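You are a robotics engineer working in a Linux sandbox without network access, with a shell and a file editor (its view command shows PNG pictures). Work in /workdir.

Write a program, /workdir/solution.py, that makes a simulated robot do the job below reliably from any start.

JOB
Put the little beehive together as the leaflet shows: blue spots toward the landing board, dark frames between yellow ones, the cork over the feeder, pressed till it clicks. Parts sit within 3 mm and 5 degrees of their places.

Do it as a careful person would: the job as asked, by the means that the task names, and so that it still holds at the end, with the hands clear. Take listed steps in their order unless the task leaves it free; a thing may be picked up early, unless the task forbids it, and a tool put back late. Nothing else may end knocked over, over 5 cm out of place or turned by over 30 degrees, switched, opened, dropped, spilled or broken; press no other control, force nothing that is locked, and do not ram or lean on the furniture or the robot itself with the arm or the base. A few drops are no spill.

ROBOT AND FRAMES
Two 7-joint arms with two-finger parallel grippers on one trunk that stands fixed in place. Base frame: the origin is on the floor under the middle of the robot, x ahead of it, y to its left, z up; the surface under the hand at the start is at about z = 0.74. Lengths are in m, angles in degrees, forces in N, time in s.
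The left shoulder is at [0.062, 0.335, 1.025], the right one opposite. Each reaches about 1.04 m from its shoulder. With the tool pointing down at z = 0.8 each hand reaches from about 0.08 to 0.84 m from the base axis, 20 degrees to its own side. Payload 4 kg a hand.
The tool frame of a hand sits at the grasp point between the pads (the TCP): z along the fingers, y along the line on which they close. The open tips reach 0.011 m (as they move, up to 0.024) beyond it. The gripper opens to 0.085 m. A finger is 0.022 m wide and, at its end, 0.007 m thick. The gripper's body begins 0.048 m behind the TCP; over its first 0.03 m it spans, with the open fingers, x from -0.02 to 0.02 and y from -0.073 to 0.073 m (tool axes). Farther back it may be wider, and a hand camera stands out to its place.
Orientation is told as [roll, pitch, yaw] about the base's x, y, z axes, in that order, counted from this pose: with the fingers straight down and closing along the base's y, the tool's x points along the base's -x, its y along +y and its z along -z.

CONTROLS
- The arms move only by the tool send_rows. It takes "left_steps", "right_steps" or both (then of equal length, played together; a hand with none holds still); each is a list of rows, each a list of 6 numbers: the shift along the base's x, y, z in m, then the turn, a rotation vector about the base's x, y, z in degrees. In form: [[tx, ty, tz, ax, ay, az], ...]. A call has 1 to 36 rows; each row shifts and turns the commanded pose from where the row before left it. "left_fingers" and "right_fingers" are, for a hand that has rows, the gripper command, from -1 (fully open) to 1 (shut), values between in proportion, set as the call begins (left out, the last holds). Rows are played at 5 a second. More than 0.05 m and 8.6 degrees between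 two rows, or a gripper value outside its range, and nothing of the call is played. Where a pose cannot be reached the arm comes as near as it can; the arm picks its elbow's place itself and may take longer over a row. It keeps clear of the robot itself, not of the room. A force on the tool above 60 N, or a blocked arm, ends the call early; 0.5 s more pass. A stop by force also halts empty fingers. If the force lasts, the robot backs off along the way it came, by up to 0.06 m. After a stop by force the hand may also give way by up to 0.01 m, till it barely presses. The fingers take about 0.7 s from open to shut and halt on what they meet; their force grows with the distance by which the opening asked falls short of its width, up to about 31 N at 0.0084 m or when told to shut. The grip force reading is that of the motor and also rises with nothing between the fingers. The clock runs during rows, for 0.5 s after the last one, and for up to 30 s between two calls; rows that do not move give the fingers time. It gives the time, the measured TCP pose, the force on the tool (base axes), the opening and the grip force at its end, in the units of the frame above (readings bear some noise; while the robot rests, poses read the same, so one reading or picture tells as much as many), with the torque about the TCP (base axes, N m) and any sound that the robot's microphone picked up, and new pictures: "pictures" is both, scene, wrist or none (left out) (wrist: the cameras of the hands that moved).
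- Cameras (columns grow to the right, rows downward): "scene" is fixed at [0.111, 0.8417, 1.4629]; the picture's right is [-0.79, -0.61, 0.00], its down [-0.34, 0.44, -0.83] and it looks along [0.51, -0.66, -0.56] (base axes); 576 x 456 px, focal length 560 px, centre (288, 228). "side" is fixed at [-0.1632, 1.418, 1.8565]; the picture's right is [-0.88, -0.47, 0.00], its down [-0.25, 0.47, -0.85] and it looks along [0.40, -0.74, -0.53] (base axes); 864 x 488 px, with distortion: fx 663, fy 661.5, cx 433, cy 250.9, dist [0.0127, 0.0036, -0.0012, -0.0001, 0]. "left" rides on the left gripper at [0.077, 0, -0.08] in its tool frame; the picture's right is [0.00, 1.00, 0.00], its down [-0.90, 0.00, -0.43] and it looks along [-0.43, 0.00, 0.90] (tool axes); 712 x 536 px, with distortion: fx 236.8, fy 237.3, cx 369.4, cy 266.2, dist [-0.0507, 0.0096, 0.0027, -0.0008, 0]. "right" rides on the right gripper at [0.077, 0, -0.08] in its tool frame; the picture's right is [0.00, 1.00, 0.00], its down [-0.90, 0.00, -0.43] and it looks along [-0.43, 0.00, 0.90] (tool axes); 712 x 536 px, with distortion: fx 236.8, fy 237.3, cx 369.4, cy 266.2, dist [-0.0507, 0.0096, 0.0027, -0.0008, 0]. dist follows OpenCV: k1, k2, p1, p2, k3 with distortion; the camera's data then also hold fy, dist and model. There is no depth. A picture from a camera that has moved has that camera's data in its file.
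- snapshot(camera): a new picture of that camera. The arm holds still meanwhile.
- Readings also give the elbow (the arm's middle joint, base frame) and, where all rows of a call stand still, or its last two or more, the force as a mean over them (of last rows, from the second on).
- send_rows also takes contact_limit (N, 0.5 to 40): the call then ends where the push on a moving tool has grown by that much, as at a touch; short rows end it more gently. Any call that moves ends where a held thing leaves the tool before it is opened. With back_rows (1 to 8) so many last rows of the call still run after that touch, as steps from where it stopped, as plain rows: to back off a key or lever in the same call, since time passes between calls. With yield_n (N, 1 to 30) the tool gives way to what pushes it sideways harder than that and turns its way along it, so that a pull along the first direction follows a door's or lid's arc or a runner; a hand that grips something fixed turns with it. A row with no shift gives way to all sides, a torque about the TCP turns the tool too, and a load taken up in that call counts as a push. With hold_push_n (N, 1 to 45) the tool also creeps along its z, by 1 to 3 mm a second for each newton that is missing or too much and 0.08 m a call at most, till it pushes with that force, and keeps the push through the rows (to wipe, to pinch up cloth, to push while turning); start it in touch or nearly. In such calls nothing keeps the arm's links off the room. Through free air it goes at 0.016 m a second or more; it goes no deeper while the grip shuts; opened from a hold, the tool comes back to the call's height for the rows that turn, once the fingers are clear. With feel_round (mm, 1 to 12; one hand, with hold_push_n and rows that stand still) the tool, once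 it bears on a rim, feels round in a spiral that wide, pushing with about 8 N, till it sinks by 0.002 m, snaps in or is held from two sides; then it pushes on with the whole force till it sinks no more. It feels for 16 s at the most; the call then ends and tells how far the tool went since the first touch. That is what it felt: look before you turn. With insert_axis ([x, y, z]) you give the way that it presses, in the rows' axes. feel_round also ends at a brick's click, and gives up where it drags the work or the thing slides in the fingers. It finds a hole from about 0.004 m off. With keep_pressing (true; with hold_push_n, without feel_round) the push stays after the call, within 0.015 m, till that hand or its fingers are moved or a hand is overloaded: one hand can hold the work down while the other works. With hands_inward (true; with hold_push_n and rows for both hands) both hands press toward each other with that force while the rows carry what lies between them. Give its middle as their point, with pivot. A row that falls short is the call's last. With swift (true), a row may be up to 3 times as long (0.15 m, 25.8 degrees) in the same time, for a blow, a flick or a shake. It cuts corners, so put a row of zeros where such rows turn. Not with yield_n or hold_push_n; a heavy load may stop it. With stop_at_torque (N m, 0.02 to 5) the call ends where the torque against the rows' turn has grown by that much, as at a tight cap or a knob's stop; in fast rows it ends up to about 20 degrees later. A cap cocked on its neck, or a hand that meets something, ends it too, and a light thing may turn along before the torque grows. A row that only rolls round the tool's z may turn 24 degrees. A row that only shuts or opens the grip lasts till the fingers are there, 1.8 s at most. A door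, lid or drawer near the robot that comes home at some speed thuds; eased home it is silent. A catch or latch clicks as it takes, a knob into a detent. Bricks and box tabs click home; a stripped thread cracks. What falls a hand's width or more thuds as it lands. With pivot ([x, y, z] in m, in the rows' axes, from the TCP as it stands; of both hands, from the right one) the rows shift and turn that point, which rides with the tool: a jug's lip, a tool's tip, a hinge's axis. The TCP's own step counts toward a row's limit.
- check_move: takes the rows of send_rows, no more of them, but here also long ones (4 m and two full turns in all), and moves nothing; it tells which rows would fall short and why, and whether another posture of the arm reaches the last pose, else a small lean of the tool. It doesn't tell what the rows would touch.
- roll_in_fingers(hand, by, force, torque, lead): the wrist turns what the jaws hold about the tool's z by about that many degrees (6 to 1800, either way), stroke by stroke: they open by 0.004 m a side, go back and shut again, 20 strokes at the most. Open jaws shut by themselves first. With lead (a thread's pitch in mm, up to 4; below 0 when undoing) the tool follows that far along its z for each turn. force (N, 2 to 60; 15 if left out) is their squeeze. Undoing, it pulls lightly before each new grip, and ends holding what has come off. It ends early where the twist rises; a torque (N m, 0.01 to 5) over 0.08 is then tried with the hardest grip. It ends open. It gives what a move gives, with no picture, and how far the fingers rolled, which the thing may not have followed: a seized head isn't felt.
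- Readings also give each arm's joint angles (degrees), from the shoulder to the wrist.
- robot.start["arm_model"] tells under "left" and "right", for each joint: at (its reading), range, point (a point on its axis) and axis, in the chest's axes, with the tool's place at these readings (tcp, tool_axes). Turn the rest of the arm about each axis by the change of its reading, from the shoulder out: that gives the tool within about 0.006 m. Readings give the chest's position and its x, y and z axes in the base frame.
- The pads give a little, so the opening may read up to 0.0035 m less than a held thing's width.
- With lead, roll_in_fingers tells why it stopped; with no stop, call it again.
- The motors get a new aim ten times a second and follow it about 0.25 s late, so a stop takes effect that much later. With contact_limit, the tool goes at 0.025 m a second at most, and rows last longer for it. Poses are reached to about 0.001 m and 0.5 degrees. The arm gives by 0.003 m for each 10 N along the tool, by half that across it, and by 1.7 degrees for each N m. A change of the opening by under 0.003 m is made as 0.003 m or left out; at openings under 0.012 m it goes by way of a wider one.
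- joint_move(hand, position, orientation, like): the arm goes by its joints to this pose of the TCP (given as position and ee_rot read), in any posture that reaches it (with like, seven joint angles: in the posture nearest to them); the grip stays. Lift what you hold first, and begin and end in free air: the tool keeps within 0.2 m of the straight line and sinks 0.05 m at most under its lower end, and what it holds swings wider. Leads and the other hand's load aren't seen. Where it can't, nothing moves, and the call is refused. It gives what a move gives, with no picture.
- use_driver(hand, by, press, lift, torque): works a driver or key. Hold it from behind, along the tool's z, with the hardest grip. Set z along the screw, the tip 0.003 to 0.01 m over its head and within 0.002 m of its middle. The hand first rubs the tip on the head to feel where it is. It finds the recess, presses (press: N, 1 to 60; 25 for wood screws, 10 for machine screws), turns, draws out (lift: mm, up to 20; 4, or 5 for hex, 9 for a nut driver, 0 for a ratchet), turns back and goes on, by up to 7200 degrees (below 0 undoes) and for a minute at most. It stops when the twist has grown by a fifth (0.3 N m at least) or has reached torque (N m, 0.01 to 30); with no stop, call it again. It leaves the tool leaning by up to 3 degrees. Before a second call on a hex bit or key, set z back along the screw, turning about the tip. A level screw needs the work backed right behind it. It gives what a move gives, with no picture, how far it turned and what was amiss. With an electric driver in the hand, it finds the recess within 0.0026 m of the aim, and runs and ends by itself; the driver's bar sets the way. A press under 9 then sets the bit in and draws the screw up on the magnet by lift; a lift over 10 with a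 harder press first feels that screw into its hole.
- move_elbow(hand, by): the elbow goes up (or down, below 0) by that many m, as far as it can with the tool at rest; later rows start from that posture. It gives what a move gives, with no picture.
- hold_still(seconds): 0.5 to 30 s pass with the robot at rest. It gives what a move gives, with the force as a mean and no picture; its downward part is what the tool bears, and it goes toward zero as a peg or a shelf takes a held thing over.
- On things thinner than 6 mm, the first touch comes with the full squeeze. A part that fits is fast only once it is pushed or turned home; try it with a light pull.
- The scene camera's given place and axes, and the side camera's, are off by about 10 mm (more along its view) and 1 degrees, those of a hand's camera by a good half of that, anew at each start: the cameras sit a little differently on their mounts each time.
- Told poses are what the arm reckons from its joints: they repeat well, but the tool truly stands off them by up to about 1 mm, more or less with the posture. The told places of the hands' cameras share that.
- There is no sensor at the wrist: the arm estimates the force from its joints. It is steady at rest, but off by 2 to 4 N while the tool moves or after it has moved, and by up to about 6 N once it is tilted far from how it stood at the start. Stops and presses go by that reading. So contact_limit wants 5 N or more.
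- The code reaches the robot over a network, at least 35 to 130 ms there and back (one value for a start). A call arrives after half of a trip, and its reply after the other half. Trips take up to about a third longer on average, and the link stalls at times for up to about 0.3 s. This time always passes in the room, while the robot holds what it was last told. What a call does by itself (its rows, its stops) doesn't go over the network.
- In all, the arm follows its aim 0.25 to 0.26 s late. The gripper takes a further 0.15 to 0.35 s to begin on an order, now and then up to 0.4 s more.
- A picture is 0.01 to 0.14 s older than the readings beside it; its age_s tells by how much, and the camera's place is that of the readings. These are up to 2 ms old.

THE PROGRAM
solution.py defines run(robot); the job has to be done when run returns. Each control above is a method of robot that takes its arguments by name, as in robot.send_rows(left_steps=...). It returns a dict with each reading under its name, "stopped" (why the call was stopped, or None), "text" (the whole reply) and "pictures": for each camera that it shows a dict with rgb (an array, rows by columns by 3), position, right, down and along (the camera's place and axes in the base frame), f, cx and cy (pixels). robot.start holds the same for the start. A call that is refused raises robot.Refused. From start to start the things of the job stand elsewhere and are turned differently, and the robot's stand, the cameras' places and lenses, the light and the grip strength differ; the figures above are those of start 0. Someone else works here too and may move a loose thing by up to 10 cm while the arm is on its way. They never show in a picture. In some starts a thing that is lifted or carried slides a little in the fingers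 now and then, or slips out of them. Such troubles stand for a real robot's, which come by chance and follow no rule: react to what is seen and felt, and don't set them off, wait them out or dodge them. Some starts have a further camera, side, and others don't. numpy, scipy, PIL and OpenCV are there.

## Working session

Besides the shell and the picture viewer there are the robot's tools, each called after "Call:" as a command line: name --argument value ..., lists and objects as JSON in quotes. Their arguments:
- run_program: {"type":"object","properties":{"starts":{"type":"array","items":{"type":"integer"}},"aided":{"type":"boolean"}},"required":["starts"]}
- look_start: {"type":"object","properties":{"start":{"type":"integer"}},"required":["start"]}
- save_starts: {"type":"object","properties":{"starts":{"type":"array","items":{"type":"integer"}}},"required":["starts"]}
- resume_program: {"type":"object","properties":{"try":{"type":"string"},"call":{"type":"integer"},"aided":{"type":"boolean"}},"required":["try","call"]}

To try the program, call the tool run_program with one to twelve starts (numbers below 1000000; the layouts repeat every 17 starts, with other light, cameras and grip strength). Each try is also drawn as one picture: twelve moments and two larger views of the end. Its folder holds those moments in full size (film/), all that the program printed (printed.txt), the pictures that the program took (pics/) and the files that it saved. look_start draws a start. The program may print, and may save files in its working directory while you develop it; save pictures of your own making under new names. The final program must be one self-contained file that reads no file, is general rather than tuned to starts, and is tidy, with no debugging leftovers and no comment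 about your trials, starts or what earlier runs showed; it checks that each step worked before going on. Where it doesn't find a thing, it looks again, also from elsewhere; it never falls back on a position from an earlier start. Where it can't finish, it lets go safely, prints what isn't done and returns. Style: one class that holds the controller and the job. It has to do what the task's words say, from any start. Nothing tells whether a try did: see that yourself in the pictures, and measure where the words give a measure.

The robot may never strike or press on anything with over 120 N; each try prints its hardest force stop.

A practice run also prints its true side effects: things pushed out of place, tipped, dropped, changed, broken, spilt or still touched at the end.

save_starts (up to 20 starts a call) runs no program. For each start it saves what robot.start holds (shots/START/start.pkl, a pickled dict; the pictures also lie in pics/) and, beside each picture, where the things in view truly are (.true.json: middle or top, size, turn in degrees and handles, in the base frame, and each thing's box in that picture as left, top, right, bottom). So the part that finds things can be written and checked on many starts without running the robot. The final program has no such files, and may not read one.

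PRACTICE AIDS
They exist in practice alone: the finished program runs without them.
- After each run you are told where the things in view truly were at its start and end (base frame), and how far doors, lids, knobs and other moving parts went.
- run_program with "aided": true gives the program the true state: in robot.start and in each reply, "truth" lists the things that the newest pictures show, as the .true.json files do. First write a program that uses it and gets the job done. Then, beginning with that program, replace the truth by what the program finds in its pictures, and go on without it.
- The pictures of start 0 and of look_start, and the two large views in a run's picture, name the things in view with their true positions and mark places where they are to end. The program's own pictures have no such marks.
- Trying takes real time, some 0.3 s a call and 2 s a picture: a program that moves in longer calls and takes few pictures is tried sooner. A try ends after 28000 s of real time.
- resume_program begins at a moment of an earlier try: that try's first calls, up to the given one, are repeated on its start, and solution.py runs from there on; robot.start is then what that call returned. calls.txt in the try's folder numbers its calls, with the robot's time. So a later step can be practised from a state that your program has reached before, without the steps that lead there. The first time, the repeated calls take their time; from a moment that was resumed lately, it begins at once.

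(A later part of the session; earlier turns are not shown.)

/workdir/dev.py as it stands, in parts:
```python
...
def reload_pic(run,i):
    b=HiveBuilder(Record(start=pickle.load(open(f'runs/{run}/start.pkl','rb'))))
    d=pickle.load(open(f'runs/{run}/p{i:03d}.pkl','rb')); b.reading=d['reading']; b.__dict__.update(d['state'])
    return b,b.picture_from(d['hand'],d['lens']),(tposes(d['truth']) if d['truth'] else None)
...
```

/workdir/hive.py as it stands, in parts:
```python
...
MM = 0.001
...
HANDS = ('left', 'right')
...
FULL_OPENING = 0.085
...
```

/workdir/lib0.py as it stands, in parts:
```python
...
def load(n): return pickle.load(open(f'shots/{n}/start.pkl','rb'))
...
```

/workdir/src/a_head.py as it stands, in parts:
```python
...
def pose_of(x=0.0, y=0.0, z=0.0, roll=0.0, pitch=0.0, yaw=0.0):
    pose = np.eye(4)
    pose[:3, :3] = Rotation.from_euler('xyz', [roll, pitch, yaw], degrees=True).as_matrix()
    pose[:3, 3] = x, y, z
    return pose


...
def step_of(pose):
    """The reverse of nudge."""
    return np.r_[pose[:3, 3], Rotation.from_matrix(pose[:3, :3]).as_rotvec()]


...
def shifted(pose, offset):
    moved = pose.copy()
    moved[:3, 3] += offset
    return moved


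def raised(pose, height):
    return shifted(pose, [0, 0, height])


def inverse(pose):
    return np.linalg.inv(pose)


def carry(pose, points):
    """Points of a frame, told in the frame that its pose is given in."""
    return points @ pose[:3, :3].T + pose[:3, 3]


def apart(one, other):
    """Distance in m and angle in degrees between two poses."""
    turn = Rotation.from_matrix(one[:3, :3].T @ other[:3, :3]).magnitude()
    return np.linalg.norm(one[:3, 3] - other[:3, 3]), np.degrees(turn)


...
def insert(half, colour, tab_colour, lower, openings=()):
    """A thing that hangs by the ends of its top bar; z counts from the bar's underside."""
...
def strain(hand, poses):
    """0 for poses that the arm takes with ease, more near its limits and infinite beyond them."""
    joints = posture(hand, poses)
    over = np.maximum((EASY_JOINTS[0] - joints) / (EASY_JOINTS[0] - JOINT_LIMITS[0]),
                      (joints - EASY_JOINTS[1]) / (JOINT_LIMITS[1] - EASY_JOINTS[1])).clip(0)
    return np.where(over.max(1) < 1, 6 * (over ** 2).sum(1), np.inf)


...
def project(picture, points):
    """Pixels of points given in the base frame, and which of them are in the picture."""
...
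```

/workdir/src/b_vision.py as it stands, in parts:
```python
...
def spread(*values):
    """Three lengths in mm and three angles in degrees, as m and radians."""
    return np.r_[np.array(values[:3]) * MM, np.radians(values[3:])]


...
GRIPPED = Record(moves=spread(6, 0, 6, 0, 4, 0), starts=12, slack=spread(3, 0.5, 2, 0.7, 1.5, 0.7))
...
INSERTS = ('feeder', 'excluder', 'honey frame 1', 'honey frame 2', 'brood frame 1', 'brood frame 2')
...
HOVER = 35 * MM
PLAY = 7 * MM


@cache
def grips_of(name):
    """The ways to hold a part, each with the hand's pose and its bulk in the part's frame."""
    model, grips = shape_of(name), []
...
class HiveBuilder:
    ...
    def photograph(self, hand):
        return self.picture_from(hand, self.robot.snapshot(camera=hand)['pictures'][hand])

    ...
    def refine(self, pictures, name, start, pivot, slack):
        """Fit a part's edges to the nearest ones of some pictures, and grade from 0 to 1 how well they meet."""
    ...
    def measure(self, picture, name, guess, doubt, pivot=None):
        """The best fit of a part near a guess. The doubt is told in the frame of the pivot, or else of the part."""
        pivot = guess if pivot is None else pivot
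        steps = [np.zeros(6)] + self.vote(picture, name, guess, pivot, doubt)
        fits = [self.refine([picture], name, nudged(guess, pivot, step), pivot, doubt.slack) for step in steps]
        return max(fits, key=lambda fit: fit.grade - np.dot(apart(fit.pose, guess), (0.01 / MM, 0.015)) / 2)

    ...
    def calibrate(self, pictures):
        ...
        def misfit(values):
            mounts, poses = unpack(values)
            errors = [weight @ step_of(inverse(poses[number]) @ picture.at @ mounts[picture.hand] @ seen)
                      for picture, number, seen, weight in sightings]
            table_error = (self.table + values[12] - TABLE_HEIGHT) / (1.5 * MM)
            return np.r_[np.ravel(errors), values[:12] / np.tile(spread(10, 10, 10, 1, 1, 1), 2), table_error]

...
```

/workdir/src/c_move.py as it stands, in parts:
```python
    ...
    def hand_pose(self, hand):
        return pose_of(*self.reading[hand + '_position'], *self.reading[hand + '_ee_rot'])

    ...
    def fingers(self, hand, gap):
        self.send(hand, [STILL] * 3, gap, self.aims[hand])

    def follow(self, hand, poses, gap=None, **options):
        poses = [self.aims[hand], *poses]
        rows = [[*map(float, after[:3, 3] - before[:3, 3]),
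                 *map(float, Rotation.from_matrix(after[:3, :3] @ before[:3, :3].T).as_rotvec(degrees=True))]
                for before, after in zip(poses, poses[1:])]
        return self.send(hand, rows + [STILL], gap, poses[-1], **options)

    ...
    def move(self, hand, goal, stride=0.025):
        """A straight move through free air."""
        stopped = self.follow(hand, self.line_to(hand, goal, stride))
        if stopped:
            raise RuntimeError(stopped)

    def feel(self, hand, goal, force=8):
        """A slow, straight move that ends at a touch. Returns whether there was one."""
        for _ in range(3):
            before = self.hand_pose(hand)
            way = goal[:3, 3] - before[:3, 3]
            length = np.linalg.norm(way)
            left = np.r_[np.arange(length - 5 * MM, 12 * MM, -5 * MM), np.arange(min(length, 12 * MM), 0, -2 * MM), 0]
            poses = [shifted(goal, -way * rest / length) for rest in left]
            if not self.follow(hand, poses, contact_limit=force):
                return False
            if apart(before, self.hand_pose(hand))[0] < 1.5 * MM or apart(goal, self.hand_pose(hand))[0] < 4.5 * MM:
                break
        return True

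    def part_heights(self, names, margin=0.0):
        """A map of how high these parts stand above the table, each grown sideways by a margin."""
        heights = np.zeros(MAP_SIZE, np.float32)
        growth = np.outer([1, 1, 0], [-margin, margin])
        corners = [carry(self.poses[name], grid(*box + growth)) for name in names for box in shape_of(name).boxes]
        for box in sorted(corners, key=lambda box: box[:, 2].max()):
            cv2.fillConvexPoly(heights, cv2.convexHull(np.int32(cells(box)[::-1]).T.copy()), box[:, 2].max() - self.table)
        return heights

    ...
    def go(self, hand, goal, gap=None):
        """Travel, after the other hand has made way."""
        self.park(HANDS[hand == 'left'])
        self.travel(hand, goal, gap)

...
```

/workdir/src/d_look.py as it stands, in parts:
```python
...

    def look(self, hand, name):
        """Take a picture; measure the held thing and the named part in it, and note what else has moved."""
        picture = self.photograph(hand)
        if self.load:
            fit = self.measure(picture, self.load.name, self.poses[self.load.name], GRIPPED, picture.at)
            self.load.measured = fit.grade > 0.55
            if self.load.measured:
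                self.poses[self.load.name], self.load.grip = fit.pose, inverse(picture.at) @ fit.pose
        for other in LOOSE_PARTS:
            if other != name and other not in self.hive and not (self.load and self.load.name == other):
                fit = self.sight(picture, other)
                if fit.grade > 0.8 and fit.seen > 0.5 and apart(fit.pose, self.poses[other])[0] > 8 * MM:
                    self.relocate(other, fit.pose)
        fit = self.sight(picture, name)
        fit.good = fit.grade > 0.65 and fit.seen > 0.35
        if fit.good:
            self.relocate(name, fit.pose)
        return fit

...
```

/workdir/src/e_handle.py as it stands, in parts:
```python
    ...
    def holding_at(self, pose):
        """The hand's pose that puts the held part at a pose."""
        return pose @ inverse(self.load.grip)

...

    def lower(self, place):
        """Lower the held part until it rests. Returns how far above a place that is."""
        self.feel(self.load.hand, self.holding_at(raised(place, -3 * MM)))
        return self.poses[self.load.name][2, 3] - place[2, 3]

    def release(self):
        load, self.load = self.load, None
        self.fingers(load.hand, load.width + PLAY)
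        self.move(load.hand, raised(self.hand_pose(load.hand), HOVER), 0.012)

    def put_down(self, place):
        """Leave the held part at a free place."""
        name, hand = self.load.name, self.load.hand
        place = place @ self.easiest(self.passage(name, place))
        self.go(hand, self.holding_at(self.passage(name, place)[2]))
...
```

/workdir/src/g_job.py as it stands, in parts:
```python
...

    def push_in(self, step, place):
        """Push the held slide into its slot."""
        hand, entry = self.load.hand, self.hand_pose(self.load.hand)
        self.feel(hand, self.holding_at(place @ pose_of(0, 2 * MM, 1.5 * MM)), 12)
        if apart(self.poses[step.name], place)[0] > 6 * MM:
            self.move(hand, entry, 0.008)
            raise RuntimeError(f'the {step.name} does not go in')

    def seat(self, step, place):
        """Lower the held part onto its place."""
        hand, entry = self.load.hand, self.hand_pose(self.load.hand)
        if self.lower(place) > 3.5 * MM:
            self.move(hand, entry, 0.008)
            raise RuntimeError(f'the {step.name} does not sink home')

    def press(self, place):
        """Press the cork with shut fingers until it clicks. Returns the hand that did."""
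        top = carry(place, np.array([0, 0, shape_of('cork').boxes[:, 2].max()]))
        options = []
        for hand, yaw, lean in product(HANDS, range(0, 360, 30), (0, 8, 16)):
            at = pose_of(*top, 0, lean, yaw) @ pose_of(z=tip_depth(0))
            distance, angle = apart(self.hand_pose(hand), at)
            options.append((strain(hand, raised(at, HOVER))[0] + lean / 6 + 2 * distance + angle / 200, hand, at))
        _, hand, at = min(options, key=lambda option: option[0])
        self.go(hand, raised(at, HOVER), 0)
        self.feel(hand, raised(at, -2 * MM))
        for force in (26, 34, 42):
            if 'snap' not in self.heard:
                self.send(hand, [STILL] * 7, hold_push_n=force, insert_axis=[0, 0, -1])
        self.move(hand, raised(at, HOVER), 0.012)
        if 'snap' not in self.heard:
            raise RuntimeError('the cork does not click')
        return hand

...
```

```bash
cd /workdir && python - <<'EOF'
def sub(f,a,b,n=1):
    s=open(f).read(); assert s.count(a)>=1,(f,a); open(f,'w').write(s.replace(a,b,n))
def swap(f,a,b,new):
    s=open(f).read(); i=s.index(a); j=s.index(b,i+1) if b else len(s); open(f,'w').write(s[:i]+new+s[j:])
v='src/b_vision.py'; c='src/c_move.py'; d='src/d_look.py'; e='src/e_handle.py'; g='src/g_job.py'
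sub(v,"TABLE_HEIGHT) / (1.5 * MM)","TABLE_HEIGHT) / (0.3 * MM)")
sub(v,"PLAY = 7 * MM\n","""PLAY = 7 * MM
# Where a part that catches on its way down is tried next.
SIDESTEPS = [pose_of(x * MM, y * MM) for x, y in (
    (0, 1.2), (0, -1.2), (1.5, 0), (-1.5, 0), (0, 2.4), (0, -2.4), (2, 1.5), (-2, -1.5), (2, -1.5), (-2, 1.5),
    (0, 3.6), (0, -3.6), (3.5, 0), (-3.5, 0))]
""")
swap(c,"    def feel(","    def part_heights(",'''    def feel(self, hand, goal, force=8, stride=2 * MM):
        """A slow, straight move that ends at a touch."""
        for _ in range(4):
            before = self.hand_pose(hand)
            way = (goal - before)[:3, 3]
            shares = np.linspace(1, 0, int(np.linalg.norm(way) / stride) + 2)[1:]
            self.follow(hand, [shifted(goal, -way * share) for share in shares], contact_limit=force)
            if apart(before, self.hand_pose(hand))[0] < 1.5 * MM or apart(goal, self.hand_pose(hand))[0] < 4.5 * MM:
                return

''')
sub(d,'''            fit = self.measure(picture, self.load.name, self.poses[self.load.name], GRIPPED, picture.at)
            self.load.measured = fit.grade > 0.55
            if self.load.measured:
                self.poses[self.load.name], self.load.grip = fit.pose, inverse(picture.at) @ fit.pose
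''','''            self.measure_load(picture)
''')
sub(d,"    def look(",'''    def measure_load(self, picture):
        """Note how the held part lies in the fingers. Small ones show so little that only a clear slide counts."""
        name, pose = self.load.name, self.poses[self.load.name]
        if name in INSERTS or name == 'cork':
            fit = self.refine([picture], name, pose, picture.at, GRIPPED.slack)
            if fit.grade > 0.6 and (abs(step_of(inverse(pose) @ fit.pose)) < spread(2.2, 2.2, 3, 4, 4, 4)).all():
                self.load.measured = True
                return
        fit = self.measure(picture, name, pose, GRIPPED, picture.at)
        self.load.measured = fit.grade > 0.55
        if self.load.measured:
            self.poses[name], self.load.grip = fit.pose, inverse(picture.at) @ fit.pose

    def look(''')
swap(e,"    def lower(","    def release(",'''    def lower(self, place):
        """Lower the held part, stepping aside where it catches. Returns how far above a place it comes to rest."""
        hand, aim, lowest = self.load.hand, place, np.inf
        while True:
            self.feel(hand, self.holding_at(raised(aim, -3 * MM)), 5, 1.25 * MM)
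            high = self.poses[self.load.name][2, 3] - place[2, 3]
            if high < lowest - 4 * MM:
                lowest, trials = high, [aim @ sidestep for sidestep in SIDESTEPS]
            if high < 2.8 * MM or not trials:
                return high
            aim = trials.pop(0)
            self.move(hand, self.holding_at(raised(aim, high + 2.5 * MM)))

''')
swap(g,"    def push_in(","    def press(",'''    def push_in(self, step, place):
        """Push the held slide into its slot; a short way first, to see that it does not push the floor along."""
        hand, entry, floor = self.load.hand, self.hand_pose(self.load.hand), self.poses['floor']
        self.feel(hand, self.holding_at(place @ pose_of(0, -0.105, 2.5 * MM)), 12)
        self.look(hand, 'floor')
        if apart(floor, self.poses['floor'])[0] < 8 * MM:
            place = self.poses['floor'] @ step.place
            self.feel(hand, self.holding_at(place @ pose_of(0, 2 * MM, 1.5 * MM)), 12, 3 * MM)
        if apart(self.poses[step.name], place)[0] > 6 * MM:
            self.move(hand, entry, 0.008)
            raise RuntimeError('the slide does not go in')

    def seat(self, step, place):
        """Lower the held part onto its place."""
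        hand, entry = self.load.hand, self.hand_pose(self.load.hand)
        if self.lower(place) > 8 * MM:
            self.move(hand, entry, 0.008)
            raise RuntimeError(f'the {step.name} does not sink home')

''')
open(d,'a').write('''
    def pictures_around(self, spot, first_bearing):
        """Pictures of a spot from four sides."""
        pictures = []
        for bearing in np.radians(first_bearing + np.arange(0, 360, 90)):
            eye = spot + [0.12 * np.cos(bearing), 0.12 * np.sin(bearing), 0.24]
            options = []
            for hand, yaw, pitch in product(HANDS, range(0, 360, 30), (-30, -15, 0, 15, 30)):
                at = pose_of(pitch=pitch, yaw=yaw)
                at = shifted(at, eye - (at @ self.mounts[hand])[:3, 3])
                right, down, along = (spot - eye) @ (at @ self.mounts[hand])[:3, :3]
                askew = np.hypot(right, down + 0.3 * along) / max(along, 0.01)
                effort = strain(hand, at)[0] + 2 * apart(self.hand_pose(hand), at)[0]
                options.append((6 * askew + effort + apart(self.hand_pose(hand), at)[1] / 200, hand, at))
            cost, hand, at = min(options, key=lambda option: option[0])
            if np.isfinite(cost):
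                self.go(hand, at, FULL_OPENING)
                pictures.append(self.photograph(hand))
        return pictures
''')
EOF
./build.sh; python - <<'EOF'
import sys; sys.path.insert(0,'/workdir')
from dev import *
b,p,T=reload_pic('020_start28',40)
# where do points beyond the fingers fall in the picture
for z in (0,-.05,-.15): print(project(p,carry(p.at,np.array([[0,0,z],[-.077,0,z],[-.15,0,z]])))[0])
EOF
```

```text
[[ 376.541  346.627]
 [ 381.409  119.986]
 [ 397.095 -605.583]]
[[ 373.846  283.719]
 [ 375.755  134.996]
 [ 378.319 -103.752]]
[[371.603 232.351]
 [372.259 144.303]
 [372.954  35.61 ]]
```

```bash
cd /workdir; ls; wc -l src/*; cat src/a_head.py src/b_vision.py
```

```text
__pycache__
build.sh
dev.py
devrun.py
hive.py
kin.py
kit.py
lay.py
layouts.txt
lg.sh
lib0.py
m1.py
m2.pkl
m2.py
m3.py
m4.py
m5.pkl
m5.py
meas.py
o1.txt
o2.txt
pics
runs
sheet.py
shots
sol_full.py
solution.py
src
start0
t3.py
t4.py
t5.py
t6.py
t7.py
t8.py
t9.py
t_bias.py
t_col.py
t_col2.py
t_fake.py
t_held.py
t_lay.py
t_plan.py
t_room.py
t_slides.py
t_study.py
t_v.py
  314 src/a_head.py
  414 src/b_vision.py
  150 src/c_move.py
   96 src/d_look.py
  165 src/e_handle.py
   73 src/f_room.py
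  124 src/g_job.py
    4 src/z_tail.py
 1340 total
"""Put the little beehive together with two arms and their hand cameras.

The parts are known as sets of blocks and edges. They are found by colour and
measured by their edges, on the table and in the fingers. Poses are 4 x 4
matrices. A hand's frame has its origin at the TCP and, with the fingers
pointing down, the axes of the base.
"""
from functools import cache
from itertools import product
from types import SimpleNamespace as Record

import cv2
import numpy as np
from scipy.optimize import least_squares
from scipy.spatial.transform import Rotation

MM = 0.001
TABLE_HEIGHT = 0.74
HANDS = ('left', 'right')
SHOULDERS = {'left': np.array([0.06, 0.335, 1.025]), 'right': np.array([0.06, -0.335, 1.025])}
UPPER_ARM, FOREARM, WRIST_TO_TCP = 0.4208, 0.3144, 0.3095
FULL_OPENING = 0.085
EASY_JOINTS = np.array([(-60, -20, -1, 42, -50, 35, -100), (65, 80, 1, 125, 50, 95, 100)])
JOINT_LIMITS = np.array([(-90, -45, -2, 20, -100, 15, -155), (80, 100, 2, 142, 100, 113, 155)])
STILL = [0.0] * 6
MAP_CORNER, MAP_CELL, MAP_SIZE = np.array([0.1, -0.8]), 0.002, (500, 850)

# Middle and tolerance of log(red / green), log(blue / green) and log(brightness),
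# all counted from the colour of the table top.
COLOURS = {
    'table': ((0.00, 0.00, -0.15), (0.05, 0.07, 0.60)),
    'wood': ((0.26, -0.13, -0.15), (0.09, 0.09, 0.35)),
    'cream': ((0.19, -0.28, 0.12), (0.07, 0.15, 0.25)),
    'yellow': ((0.28, -0.60, -0.05), (0.10, 0.35, 0.35)),
    'brown': ((0.29, -0.02, -0.65), (0.15, 0.17, 0.60)),
    'green': ((-0.60, -0.28, -0.70), (0.42, 0.25, 1.40)),
    'metal': ((0.07, 0.13, 0.05), (0.06, 0.07, 0.55)),
    'mesh': ((0.03, 0.17, -0.58), (0.07, 0.07, 0.35)),
    'black': ((0.20, -0.10, -2.20), (0.60, 0.60, 1.20)),
}


def pose_of(x=0.0, y=0.0, z=0.0, roll=0.0, pitch=0.0, yaw=0.0):
    pose = np.eye(4)
    pose[:3, :3] = Rotation.from_euler('xyz', [roll, pitch, yaw], degrees=True).as_matrix()
    pose[:3, 3] = x, y, z
    return pose


def numbers_of(pose):
    """x, y, z, roll, pitch and yaw: the reverse of pose_of."""
    return np.r_[pose[:3, 3], Rotation.from_matrix(pose[:3, :3]).as_euler('xyz', degrees=True)]


def nudge(step):
    """The pose for a shift and a rotation vector in radians."""
    pose = pose_of(*step[:3])
    pose[:3, :3] = Rotation.from_rotvec(step[3:]).as_matrix()
    return pose


def step_of(pose):
    """The reverse of nudge."""
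    return np.r_[pose[:3, 3], Rotation.from_matrix(pose[:3, :3]).as_rotvec()]


def nudged(pose, pivot, step):
    """The pose after a step that is told in the frame of the pivot."""
    return pivot @ nudge(step) @ inverse(pivot) @ pose


def level(pose, height):
    return pose_of(pose[0, 3], pose[1, 3], height, yaw=numbers_of(pose)[5])


def wrapped(degrees):
    return (degrees + 180) % 360 - 180


def shifted(pose, offset):
    moved = pose.copy()
    moved[:3, 3] += offset
    return moved


def raised(pose, height):
    return shifted(pose, [0, 0, height])


def inverse(pose):
    return np.linalg.inv(pose)


def carry(pose, points):
    """Points of a frame, told in the frame that its pose is given in."""
    return points @ pose[:3, :3].T + pose[:3, 3]


def apart(one, other):
    """Distance in m and angle in degrees between two poses."""
    turn = Rotation.from_matrix(one[:3, :3].T @ other[:3, :3]).magnitude()
    return np.linalg.norm(one[:3, 3] - other[:3, 3]), np.degrees(turn)


def grid(*axes):
    return np.stack(np.meshgrid(*axes, indexing='ij'), -1).reshape(-1, len(axes))


def inside(points, boxes, margin=0.0):
    """For each point and each box (low and high end on each axis): is it within?"""
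    points = points[:, None]
    return ((points > boxes[..., 0] - margin) & (points < boxes[..., 1] + margin)).all(-1)


def hidden(points, eye, boxes):
    """Which points have one of the boxes between them and the eye?"""
    way = eye - points
    way = np.where(abs(way) < 1e-9, 1e-9, way)[:, None]
    low = (boxes[..., 0] + 0.4 * MM - points[:, None]) / way
    high = (boxes[..., 1] - 0.4 * MM - points[:, None]) / way
    enter, leave = np.minimum(low, high).max(-1), np.maximum(low, high).min(-1)
    return ((leave > np.maximum(enter, 0)) & (enter < 1)).any(1)


def shell(boxes, spacing):
    """Points all over the faces of the boxes."""
    found = []
    for box in boxes:
        points = grid(*(np.linspace(low, high, int((high - low) / spacing) + 2) for low, high in box))
        found.append(points[~inside(points, box[None], -1e-6)[:, 0]])
    return np.concatenate(found)


def outline(x0, x1, y0, y1, z):
    return [(x0, y0, z), (x1, y0, z), (x1, y1, z), (x0, y1, z), (x0, y0, z)]


def circle(x, radius, z):
    return [(x + radius * np.cos(a), radius * np.sin(a), z) for a in np.linspace(0, 2 * np.pi, 25)]


def walls(outer_x, outer_y, inner_x, inner_y, z0, z1, colour):
    return [(-outer_x, outer_x, -outer_y, -inner_y, z0, z1, colour),
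            (-outer_x, outer_x, inner_y, outer_y, z0, z1, colour),
            (-outer_x, -inner_x, -inner_y, inner_y, z0, z1, colour),
            (inner_x, outer_x, -inner_y, inner_y, z0, z1, colour)]


def shape(blocks, lines, holds=(), turns=(0,)):
    """A part's model from measures in mm.

    blocks: x0, x1, y0, y1, z0, z1 and colour; the first few span the part.
    lines: chains of corners along its sharp edges.
    holds: x, y, height of the finger tips, yaw, width, opening and cost.
    turns: the yaws that leave it looking the same.
    """
    boxes = np.array([block[:6] for block in blocks], float).reshape(-1, 3, 2) * MM
    edges, tangents = [], []
    for line in lines:
        for start, end in zip(np.array(line) * MM, np.array(line[1:]) * MM):
            length = np.linalg.norm(end - start)
            count = max(1, 20 // len(line), int(length / (3.5 * MM)))
            edges.append(start + np.outer(np.arange(count) + 0.5, end - start) / count)
            tangents += [(end - start) / length] * count
    spots, colours, weights = [], [], []
    for box, block in zip(boxes, blocks):
        if block[6] is None:
            continue
        counts = np.clip((box[:2, 1] - box[:2, 0]) / (7 * MM), 1, 12).astype(int)
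        sides = [low + (high - low) * (np.arange(n) + 0.5) / n for (low, high), n in zip(box, counts)]
        top = grid(*sides, [box[2, 1]])
        top = top[~hidden(top, np.array([0, 0, 100.0]), boxes)]
        spots.append(top)
        colours += [block[6]] * len(top)
        weights += [1 / np.sqrt(len(top))] * len(top) if len(top) else []
    (x0, y0), (x1, y1) = boxes[:, :2, 0].min(0) - 5 * MM, boxes[:, :2, 1].max(0) + 5 * MM
    rim = grid(np.linspace(x0, x1, 9), np.linspace(y0, y1, 9), [spots[0][0, 2]])
    rim = rim[np.isin(rim[:, 0], (x0, x1)) | np.isin(rim[:, 1], (y0, y1))]
    return Record(boxes=boxes, rim=rim, edges=np.concatenate(edges), tangents=np.array(tangents),
                  spots=np.concatenate(spots), colours=np.array(colours), weights=np.array(weights) / sum(weights),
                  shell=shell(boxes, 12 * MM), holds=holds, turns=turns)


def insert(half, colour, tab_colour, lower, openings=()):
    """A thing that hangs by the ends of its top bar; z counts from the bar's underside."""
    thick, wide, depth = lower
    ends = [[(-x, side * y, z), (x, side * y, z)]
            for x, y, z in ((2, 57, 8), (2, 15.9, 22), (2.5, 16.3, 8.5)) for side in (-1, 1)]
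    return shape([(-half, half, -57, 57, 0, 8.5, colour), (-4, 4, -16, 16, 8.5, 22, tab_colour),
                  (-thick, thick, -wide, wide, -depth, 0, None)],
                 [outline(-half, half, -57, 57, 8.5), outline(-3.9, 3.9, -15.7, 15.7, 22), *ends, *openings],
                 [(0, 0, 10, 90, 8, 26, 0), (0, 0, 10, 90, 8, 16, 2)], (0, 180))


SHAPES = {
    'floor': shape(
        [(-111, 111, -70, 70, 0, 27, 'wood'), (-92, 92, -51, 51, 27, 32, 'wood'),
         (-75, 75, -38, 38, 30, 32.5, 'mesh'), (-148, -111, -45, 45, 21, 27, 'cream')],
        [outline(-111, 111, -70, 70, 27), outline(-74.8, 74.8, -37.8, 37.8, 32.5),
         [(-111, -45, 27), (-148, -45, 27), (-148, 45, 27), (-111, 45, 27)]],
        [(-5, 0, 33.5, yaw, 30, 30, 0) for yaw in (0, 90)]),
    'slide': shape(
        [(-75, 75, -70, 56, 0, 6.5, 'metal'), (-82, 82, -78, -70, 0, 18, 'wood'),
         (-7, 7, -104, -78, 0, 23.5, 'brown')],
        [[(-75, -64, 6.5), (-75, 48, 6.5)], [(75, -64, 6.5), (75, 48, 6.5)], [(-66, 56, 6.5), (66, 56, 6.5)],
         outline(-81.8, 81.8, -77.9, -70.2, 17.8), outline(-6.5, 6.5, -103.5, -78.5, 23.5)],
        [(0, -92.5, 4, 90, 14, 36, 0)]),
    'body': shape(
        walls(105, 64, 93, 58, 0, 103, 'cream')
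        + [(-93, 93, -58, -52, 0, 74, None), (-93, 93, 52, 58, 0, 74, None)],
        [outline(-104.9, 104.9, -63.9, 63.9, 103), outline(-93.1, 93.1, -58.1, 58.1, 103)],
        [(0, y, 85, 0, 6, 30, 0) for y in (-61, 61)] + [(x, 0, 74, 90, 12, 36, 1) for x in (-99, 99)]),
    'rack': shape(
        walls(148, 64, 136, 52, 0, 76, 'wood'),
        [outline(-147.8, 147.8, -63.9, 63.9, 76), outline(-136.1, 136.1, -52.2, 52.2, 76)], turns=(0, 180)),
    'feeder': insert(16, 'green', 'green', (14, 49.5, 66), [outline(-13, 13, y, y + 27.6, 8.5) for y in (18, -45.6)]),
    'excluder': insert(5, 'metal', 'metal', (2, 50.5, 66)),
    'honey frame': insert(10, 'yellow', 'wood', (9, 46, 68)),
    'brood frame': insert(10, 'brown', 'wood', (9, 46, 68)),
    'cover': shape(
        [(-105, 105, -64, 64, 6, 14, 'wood'), (-92, 92, -57, 57, 0, 6, None),
         (-44, 24, -8, 8, 14, 30, 'brown'), (64, 80, -8, 8, 12, 14.5, 'black')],
        [outline(-105, 105, -64, 64, 14), circle(72, 12, 14), outline(-44, 23.7, -7.5, 7.5, 30)],
        [(0, 0, 16, 0, 16, 40, 0), (-10, 0, 16, 90, 68, 85, 3)]),
    'cork': shape(
        [(-13.5, 13.5, -7, 7, 8, 23.3, 'wood'), (-7, 7, -13.5, 13.5, 8, 23.3, 'wood'),
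         (-10.5, 10.5, -10.5, 10.5, 8, 23.3, None), (-8, 8, -8, 8, 0, 8, None)],
        [circle(0, 14.8, 23.2), circle(0, 14.9, 8.3)],
        [(0, 0, 11, yaw, 30, 50, 0) for yaw in range(0, 180, 30)], tuple(range(0, 360, 30))),
    'roof': shape(
        [(-113.5, 113.5, -72.5, 72.5, 0, 36, None), (-118, 118, -78, 78, 36, 38, None),
         (-118, 118, -60, 60, 38, 43, 'metal'), (-118, 118, -40, 40, 43, 49, 'metal'),
         (-118, 118, -22, 22, 49, 54.5, None), (-116, 116, -9, 9, 54.5, 75, 'brown')],
        [[(-118, -10, 58), (-118, -78.2, 37.6), (118, -78.2, 37.6), (118, -10, 58)],
         [(-118, 10, 58), (-118, 78.2, 37.6), (118, 78.2, 37.6), (118, 10, 58)],
         outline(-115.4, 115.4, -7.6, 7.6, 75)],
        [(0, 0, 61, 0, 18, 42, 0)], (0, 180)),
}


def tip_depth(gap):
    """How far the finger tips reach beyond the TCP."""
    return 0.024 - 0.013 * ((gap - 0.013) / 0.072) ** 2


def hand_boxes(gap):
    """The gripper at an opening; the last three are the wrist and what it carries."""
    half, tip = gap / 2 / MM, -tip_depth(gap) / MM
    knuckle = 53 + half / 2
    side = [(-11, 11, half, half + 7.5, tip, tip + 14), (-11, 11, half, half + 10, tip + 14, tip + 37),
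            (-15, 15, half, half + 22, tip + 27, tip + 50),
            (-20, 20, half, (half + 22 + knuckle) / 2, tip + 40, 50), (-20, 20, 0, knuckle, 40, 80)]
    other_side = [(x0, x1, -y1, -y0, z0, z1) for x0, x1, y0, y1, z0, z1 in side]
    wrist = [(-38, 54, -40, 40, 70, 130), (-46, 46, -46, 46, 130, 300), (-90, -38, -24, 24, 72, 130)]
    return np.array(side + other_side + wrist, float).reshape(-1, 3, 2) * MM


def posture(hand, poses):
    """The arm's joint angles for each pose, with the elbow straight above the line from shoulder to wrist."""
    poses = np.reshape(poses, (-1, 4, 4))
    side = 1 if hand == 'left' else -1
    reach = poses[:, :3, 3] + WRIST_TO_TCP * poses[:, :3, 2] - SHOULDERS[hand]
    heading = np.arctan2(reach[:, 1], reach[:, 0])
    bend = ((reach ** 2).sum(1) - UPPER_ARM ** 2 - FOREARM ** 2) / (2 * UPPER_ARM * FOREARM)
    elbow = np.arccos(np.clip(bend, -1, 1))
    shoulder = (np.arctan2(np.hypot(reach[:, 0], reach[:, 1]), reach[:, 2])
                - np.arctan2(FOREARM * np.sin(elbow), UPPER_ARM + FOREARM * np.cos(elbow)))
    forearm = Rotation.from_euler('ZY', np.c_[heading, shoulder + elbow]).inv().as_matrix()
    wrist = forearm @ poses[:, :3, :3] * [1, -1, -1]
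    return np.degrees(np.c_[-side * heading, shoulder, 0 * heading, elbow,
                            side * np.arctan2(wrist[:, 1, 2], wrist[:, 0, 2]), np.arccos(wrist[:, 2, 2]),
                            side * np.arctan2(wrist[:, 2, 1], -wrist[:, 2, 0])])


def strain(hand, poses):
    """0 for poses that the arm takes with ease, more near its limits and infinite beyond them."""
    joints = posture(hand, poses)
    over = np.maximum((EASY_JOINTS[0] - joints) / (EASY_JOINTS[0] - JOINT_LIMITS[0]),
                      (joints - EASY_JOINTS[1]) / (JOINT_LIMITS[1] - EASY_JOINTS[1])).clip(0)
    return np.where(over.max(1) < 1, 6 * (over ** 2).sum(1), np.inf)


def between(start, end, stride):
    """Poses from one set of six numbers to another, at most a stride apart and easing in and out."""
    change = end - start
    count = int(np.ceil(max(np.linalg.norm(change[:3]) / stride, np.linalg.norm(change[3:]) / (180 * stride))))
    shares = np.r_[(np.arange(count) + 0.5) / max(count, 1), 1] if count > 1 else [1]
    return [pose_of(*(start + share * change)) for share in shares]


def cells(points):
    """Row and column in the map of the table."""
    found = np.round((points[..., :2] - MAP_CORNER) / MAP_CELL).astype(int).clip(0, np.array(MAP_SIZE) - 1)
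    return found[..., 0], found[..., 1]


def project(picture, points):
    """Pixels of points given in the base frame, and which of them are in the picture."""
    local = (points - picture.eye[:3, 3]) @ picture.eye[:3, :3]
    x, y = local[:, :2].T / np.maximum(local[:, 2], MM)
    lens = picture.lens
    k1, k2, p1, p2 = lens['dist'][:4]
    square = np.minimum(x * x + y * y, 6)
    scale = 1 + k1 * square + k2 * square ** 2
    u = lens['f'] * (x * scale + 2 * p1 * x * y + p2 * (square + 2 * x * x)) + lens['cx']
    v = lens['fy'] * (y * scale + p1 * (square + 2 * y * y) + 2 * p2 * x * y) + lens['cy']
    rows, columns = lens['rgb'].shape[:2]
    within = (local[:, 2] > 0.02) & (square < 3.6) & (u > 6) & (u < columns - 7) & (v > 6) & (v < rows - 7)
    return np.c_[u, v], within


def sample(image, pixels):
    pixels = pixels.astype(np.float32)
    return cv2.remap(image, pixels[..., 0], pixels[..., 1], cv2.INTER_LINEAR)


def tints(rgb):
< truncated lines 375-540 >
...2] + height]))
            layer = sample(np.where(covered, np.float32(0.3), self.likeness(picture, colour)),
                           pixels.reshape(len(xs), len(ys), 2))
            layers[height, colour] = np.where(within.reshape(layer.shape), layer, np.float32(0.3))
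        rows, columns = len(xs) - 2 * border, len(ys) - 2 * border
        scores = np.zeros((len(yaws), rows, columns), np.float32)
        for score, yaw in zip(scores, yaws):
            corners = np.round(carry(pose_of(yaw=yaw), spots)[:, :2] / cell).astype(int) + border
            for (i, j), height, colour, weight in zip(corners, spots[:, 2], colours, weights):
                score += weight * layers[height, colour][i:i + rows, j:j + columns]
        guesses = []
        while len(guesses) < 4 and scores.max() > 0.3:
            k, i, j = np.unravel_index(scores.argmax(), scores.shape)
            guesses.append(pose_of(xs[i + border], ys[j + border], around[2], yaw=yaws[k]))
            similar = abs(wrapped((yaws - yaws[k]) * len(model.turns))) <= 15 * len(model.turns)
            scores[similar, max(i - 3, 0):i + 4, max(j - 3, 0):j + 4] = 0
        return guesses

    # Edges

    def edge_profiles(self, picture, name, pose, pivot, reach):
        """The picture's contrast across those edges of a part that can be seen, up to reach pixels to each side."""
        model = shape_of(name)
        points = carry(pose, model.edges)
        seen = self.in_view(picture, points, {**self.poses, name: pose})
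        if seen.sum() < 8:
            return None
        points = points[seen]
        pixels = project(picture, points)[0]
        slopes = np.stack([project(picture, points + step)[0] - pixels for step in np.eye(3) * 1e-4], -1) / 1e-4
        along = np.einsum('nij,nj->ni', slopes, model.tangents[seen] @ pose[:3, :3].T)
        along /= np.linalg.norm(along, axis=1, keepdims=True)
        across = np.c_[along[:, 1], -along[:, 0]]
        slopes = np.einsum('ni,nij->nj', across, slopes)
        levers = np.c_[slopes @ pivot[:3, :3], np.cross(points - pivot[:3, 3], slopes) @ pivot[:3, :3]]
        offsets = np.arange(-2 * reach - 3, 2 * reach + 4) / 2
        line = pixels[:, None] + offsets[:, None] * across[:, None]
        strip = sum(sample(picture.image, line + side * along[:, None]) for side in (-1.5, -0.5, 0.5, 1.5)) / 4
        contrast = np.linalg.norm(strip[:, 2:] - strip[:, :-2], axis=2) / np.exp(self.table_tints[picture.hand][2])
        peaks = (contrast[:, 1:-1] >= contrast[:, :-2]) & (contrast[:, 1:-1] > contrast[:, 2:])
        return Record(seen=seen, pixels=pixels, levers=levers, contrast=contrast, offsets=offsets[2:-2],
                      strength=peaks * np.clip(contrast[:, 1:-1] / 0.15 - 0.15, 0, 1))

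    def vote(self, picture, name, pose, pivot, doubt):
        """The steps, within a doubt, after which most edges of a part meet edges of the picture."""
        probe = self.edge_profiles(picture, name, pose, pivot, 1)
        if probe is None:
            return []
        effect = probe.levers * doubt.moves
        sizes = np.percentile(abs(effect), 75, axis=0)
        counts = np.minimum(np.ceil(sizes / 1.2), 9).astype(int)
        tries = grid(*(np.arange(-count, count + 1) / max(count, 1) for count in counts))
        reach = int(min(abs(effect).sum(1).max(), 60)) + 1
        strength = self.edge_profiles(picture, name, pose, pivot, reach).strength
        blur = max(1.2, 1.1 * (sizes / np.maximum(counts, 1)).max())
        support = cv2.GaussianBlur(strength, (2 * int(3 * blur) + 1, 1), blur) * np.sqrt(2 * np.pi) * blur
        thinned = np.arange(0, len(effect), 1 + len(effect) // 200)
        shifts = (tries @ effect[thinned].T).astype(np.float32)
        columns = np.clip((2 * (shifts + reach) + 1.5).astype(int), 0, support.shape[1] - 1)
        scores = np.minimum(support, 1)[thinned, columns].mean(1) - 0.01 * (tries ** 2).sum(1)
        steps = []
        for _ in range(doubt.starts):
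            steps.append(tries[scores.argmax()] * doubt.moves)
            scores[((shifts - shifts[scores.argmax()]) ** 2).mean(1) < blur ** 2] = -1
        return steps

    def edge_matches(self, picture, name, pose, pivot, reach):
        """The nearest edge of the picture for each edge point: how far off it is, and whether there is one."""
        edges = self.edge_profiles(picture, name, pose, pivot, reach)
        if edges is not None:
            score = edges.strength * np.exp(-(edges.offsets / reach) ** 2)
            best = score.argmax(1)
            before, peak, after = (edges.contrast[np.arange(len(score)), best + k] for k in range(3))
            edges.errors = edges.offsets[best] + 0.25 * (before - after) / np.minimum(before - 2 * peak + after, -1e-6)
            edges.found = score.max(1) > 0.02
        return edges

    def refine(self, pictures, name, start, pivot, slack):
        """Fit a part's edges to the nearest ones of some pictures, and grade from 0 to 1 how well they meet."""
        total = np.zeros(6)
        for reach in (3, 2, 2):
            views = [self.edge_matches(picture, name, nudged(start, pivot, total), pivot, reach) for picture in pictures]
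            if not any(views):
                return Record(pose=start, grade=0.0, seen=0.0)
            seen, found, errors, levers = (np.concatenate([getattr(view, key) for view in views if view])
                                           for key in ('seen', 'found', 'errors', 'levers'))
            step = np.zeros(6)
            for _ in range(4):
                weights = found / (1 + ((errors - levers @ step) / (0.25 * reach)) ** 2)
                knowledge = levers.T @ (levers * weights[:, None]) + np.diag(slack ** -2)
                step = np.linalg.solve(knowledge, levers.T @ (weights * errors) - total / slack ** 2)
            total += step
        met = found & (abs(errors - levers @ step) < np.maximum(0.8, 0.5 * MM * np.linalg.norm(levers[:, :3], axis=1)))
        lengthwise = np.resize(abs(shape_of(name).tangents[:, 0]) > 0.7, len(seen))[seen]
        weakest = min(met[group].mean() if group.sum() >= 3 else 0 for group in (lengthwise, ~lengthwise))
        return Record(pose=nudged(start, pivot, total), grade=(weakest + met.mean()) / 2, seen=seen.mean(),
                      covariance=inverse(knowledge))

    def measure(self, picture, name, guess, doubt, pivot=None):
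        """The best fit of a part near a guess. The doubt is told in the frame of the pivot, or else of the part."""
        pivot = guess if pivot is None else pivot
        steps = [np.zeros(6)] + self.vote(picture, name, guess, pivot, doubt)
        fits = [self.refine([picture], name, nudged(guess, pivot, step), pivot, doubt.slack) for step in steps]
        return max(fits, key=lambda fit: fit.grade - np.dot(apart(fit.pose, guess), (0.01 / MM, 0.015)) / 2)

    def compare(self, pictures, name, doubt):
        """The fit of a part, near where it is thought to be, that suits all the pictures best."""
        starts = [self.poses[name]] + [self.measure(picture, name, self.poses[name], doubt).pose for picture in pictures]
        return max((self.refine(pictures, name, start, start, doubt.slack) for start in starts), key=lambda fit: fit.grade)

    def search(self, picture, name, around, radii, doubt):
        """Measurements of a part at its likeliest places in a region, the best first."""
        fits = [self.measure(picture, name, guess, doubt) for guess in self.colour_guesses(picture, name, around, radii)]
        for fit in fits:
            fit.grade *= min(1, self.colour_match(picture, name, fit.pose) / 0.6)
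        twins = [pose for other, pose in self.poses.items() if other != name and shape_of(other) is shape_of(name)]
        found = []
        for fit in sorted(fits, key=lambda fit: -fit.grade * fit.seen ** 0.3):
            if fit.grade > 0.6 and fit.seen > 0.35 and all(apart(fit.pose, twin)[0] > 0.02 for twin in twins):
                found.append(fit)
                twins.append(fit.pose)
        return found

    # The survey

    def survey_pictures(self, hand):
        """Take pictures of a hand's half of the table from several sides."""
        side = 1 if hand == 'left' else -1
        pictures = []
        for x, y, z, pitch, twist in SURVEY_VIEWS:
            heading = np.degrees(np.arctan2(side * y - SHOULDERS[hand][1], x - SHOULDERS[hand][0]))
            self.go(hand, pose_of(x, side * y, z, 0, pitch, heading + 180 + twist), FULL_OPENING)
            pictures.append(self.photograph(hand))
        return pictures

    def agree(self, name, fits, height):
        """Set a part's pose to that of its measurements which the others bear out best, if any do."""
        def support(fit):
            offs = [apart(fit.pose, nearest_turn(name, other.pose, fit.pose)) for other in fits]
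            return [(other.grade - 0.6) * other.seen / (1 + distance / (4 * MM) + angle / 3)
                    for other, (distance, angle) in zip(fits, offs) if distance < 0.03 and angle < 8]

        fits = [fit for fit in fits if fit.grade > 0.6 and fit.seen > 0.35]
        best = max(fits, key=lambda fit: sum(support(fit)), default=None)
        if best and len(support(best)) >= 2:
            self.poses[name] = level(best.pose, height)

    def find(self, pictures, names, around, radii, doubt):
        for name in names:
            if name not in self.poses:
                fits = [fit for picture in pictures for fit in self.search(picture, name, around, radii, doubt)[:2]]
                self.agree(name, fits, around[2])

    def calibrate(self, pictures):
        """Find how the cameras truly sit on the hands, from parts seen from several sides."""
        names = [name for name in self.poses if name != 'cork' and name not in INSERTS]
        sightings = []
        for picture in pictures:
            for number, name in enumerate(names):
                fit = self.measure(picture, name, self.poses[name], UNSURE)
                if fit.grade > 0.7 and fit.seen > 0.4:
                    covariance = fit.covariance + np.diag(spread(0.3, 0.3, 0.3, 0.08, 0.08, 0.08) ** 2)
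                    sightings.append((picture, number, inverse(picture.eye) @ fit.pose,
                                      inverse(np.linalg.cholesky(covariance))))

        def unpack(values):
            mounts = {hand: self.mounts[hand] @ nudge(values[6 * k:6 * k + 6]) for k, hand in enumerate(HANDS)}
            steps = values[13:].reshape(-1, 3)
            return mounts, [self.poses[name] @ nudge([x, y, values[12], 0, 0, turn])
                            for name, (x, y, turn) in zip(names, steps)]

        def misfit(values):
            mounts, poses = unpack(values)
            errors = [weight @ step_of(inverse(poses[number]) @ picture.at @ mounts[picture.hand] @ seen)
                      for picture, number, seen, weight in sightings]
            table_error = (self.table + values[12] - TABLE_HEIGHT) / (0.3 * MM)
            return np.r_[np.ravel(errors), values[:12] / np.tile(spread(10, 10, 10, 1, 1, 1), 2), table_error]

        values = least_squares(misfit, np.zeros(13 + 3 * len(names)), loss='soft_l1', x_scale=MM).x
        values = least_squares(misfit, values, loss='cauchy', f_scale=1.5, x_scale=MM).x
        self.mounts, poses = unpack(values)
        self.poses.update(zip(names, poses))
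        self.table += values[12]
        for picture in pictures:
            picture.eye = picture.at @ self.mounts[picture.hand]

    def blue_end(self, picture, pose):
        """Above 0 where a picture shows the body's blue spots at the front of this pose, below 0 at its back."""
        evidence = 0
        for sign, turned in ((1, pose), (-1, pose @ pose_of(yaw=180))):
            points = carry(turned, BLUE_SPOTS)
            seen = self.in_view(picture, points, {**self.poses, 'body': turned})
            pixels = project(picture, points)[0]
            tall = np.linalg.norm(project(picture, points + [0, 0, 0.012])[0] - pixels, axis=1) > 2.5
            found = sample(picture.tints, pixels[None])[0] - self.table_tints[picture.hand]
            evidence += sign * np.clip(3 * (found[:, 1] - found[:, 0]), -1, 1)[seen & tall].sum()
        return evidence

    def map_table(self, pictures):
        """Mark where the bare table top was seen, or a part stands on it."""
        points = grid(*(corner + MAP_CELL * np.arange(size) for corner, size in zip(MAP_CORNER, MAP_SIZE)), [self.table])
        votes = np.zeros(MAP_SIZE)
        for picture in pictures:
            pixels, within = project(picture, points)
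            alike = sample(self.likeness(picture, 'table'), pixels.reshape(*MAP_SIZE, 2))
            votes += within.reshape(MAP_SIZE) & (alike > 0.6)
        known = ((votes >= 2) | (self.part_heights(self.poses) > 0)).astype(np.uint8)
        for operation, size in ((cv2.MORPH_OPEN, 3), (cv2.MORPH_CLOSE, 21)):
            known = cv2.morphologyEx(known, operation, np.ones((size, size), np.uint8))
        patches = cv2.connectedComponents(known)[1]
        self.bare_table = patches == patches[cells(self.poses['floor'][:3, 3])]

    def study(self, pictures):
        """Find the parts and calibrate the cameras. Returns the names of what is missing."""
        middle, radii = np.array([0.58, 0.05, self.table]), (0.34, 0.7)
        self.find(pictures, LOOSE_PARTS[:-1], middle, radii, UNSURE)
        if 'floor' not in self.poses:
            return ['floor']
        self.calibrate(pictures)
        self.calibrate(pictures)
        middle[2] = self.table
        self.find(pictures, ['feeder'], middle + [0, 0, RAIL_HEIGHT], radii, SOUGHT)
        if 'feeder' in self.poses:
            self.find(pictures, INSERTS, self.poses['feeder'][:3, 3], (0.22, 0.22), SOUGHT)
        if 'rack' not in self.poses and all(name in self.poses for name in INSERTS):
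            rack = self.poses['feeder'] @ pose_of(z=-RAIL_HEIGHT)
            rack[:2, 3] = np.mean([self.poses[name][:2, 3] for name in INSERTS], axis=0)
            self.rack_places = [self.poses[name] for name in INSERTS]
            self.agree('rack', [self.measure(picture, 'rack', rack, RESTING) for picture in pictures], self.table)
        self.find(pictures, LOOSE_PARTS, middle, radii, SOUGHT)
        if 'body' in self.poses:
            evidence = sum(self.blue_end(picture, self.poses['body']) for picture in pictures)
            self.poses['body'] = self.poses['body'] @ pose_of(yaw=180 * (evidence < 0))
            if abs(evidence) < 1.5:
                del self.poses['body']
        self.map_table(pictures)
        return [name for name in ('rack',) + LOOSE_PARTS + INSERTS if name not in self.poses]

    def survey(self):
        for hand in HANDS:
            self.park(hand, afresh=True)
        for _ in range(3):
            missing = self.study(self.survey_pictures('right') + self.survey_pictures('left'))
            if not missing:
                return
        raise RuntimeError('not found: ' + ', '.join(missing))
```

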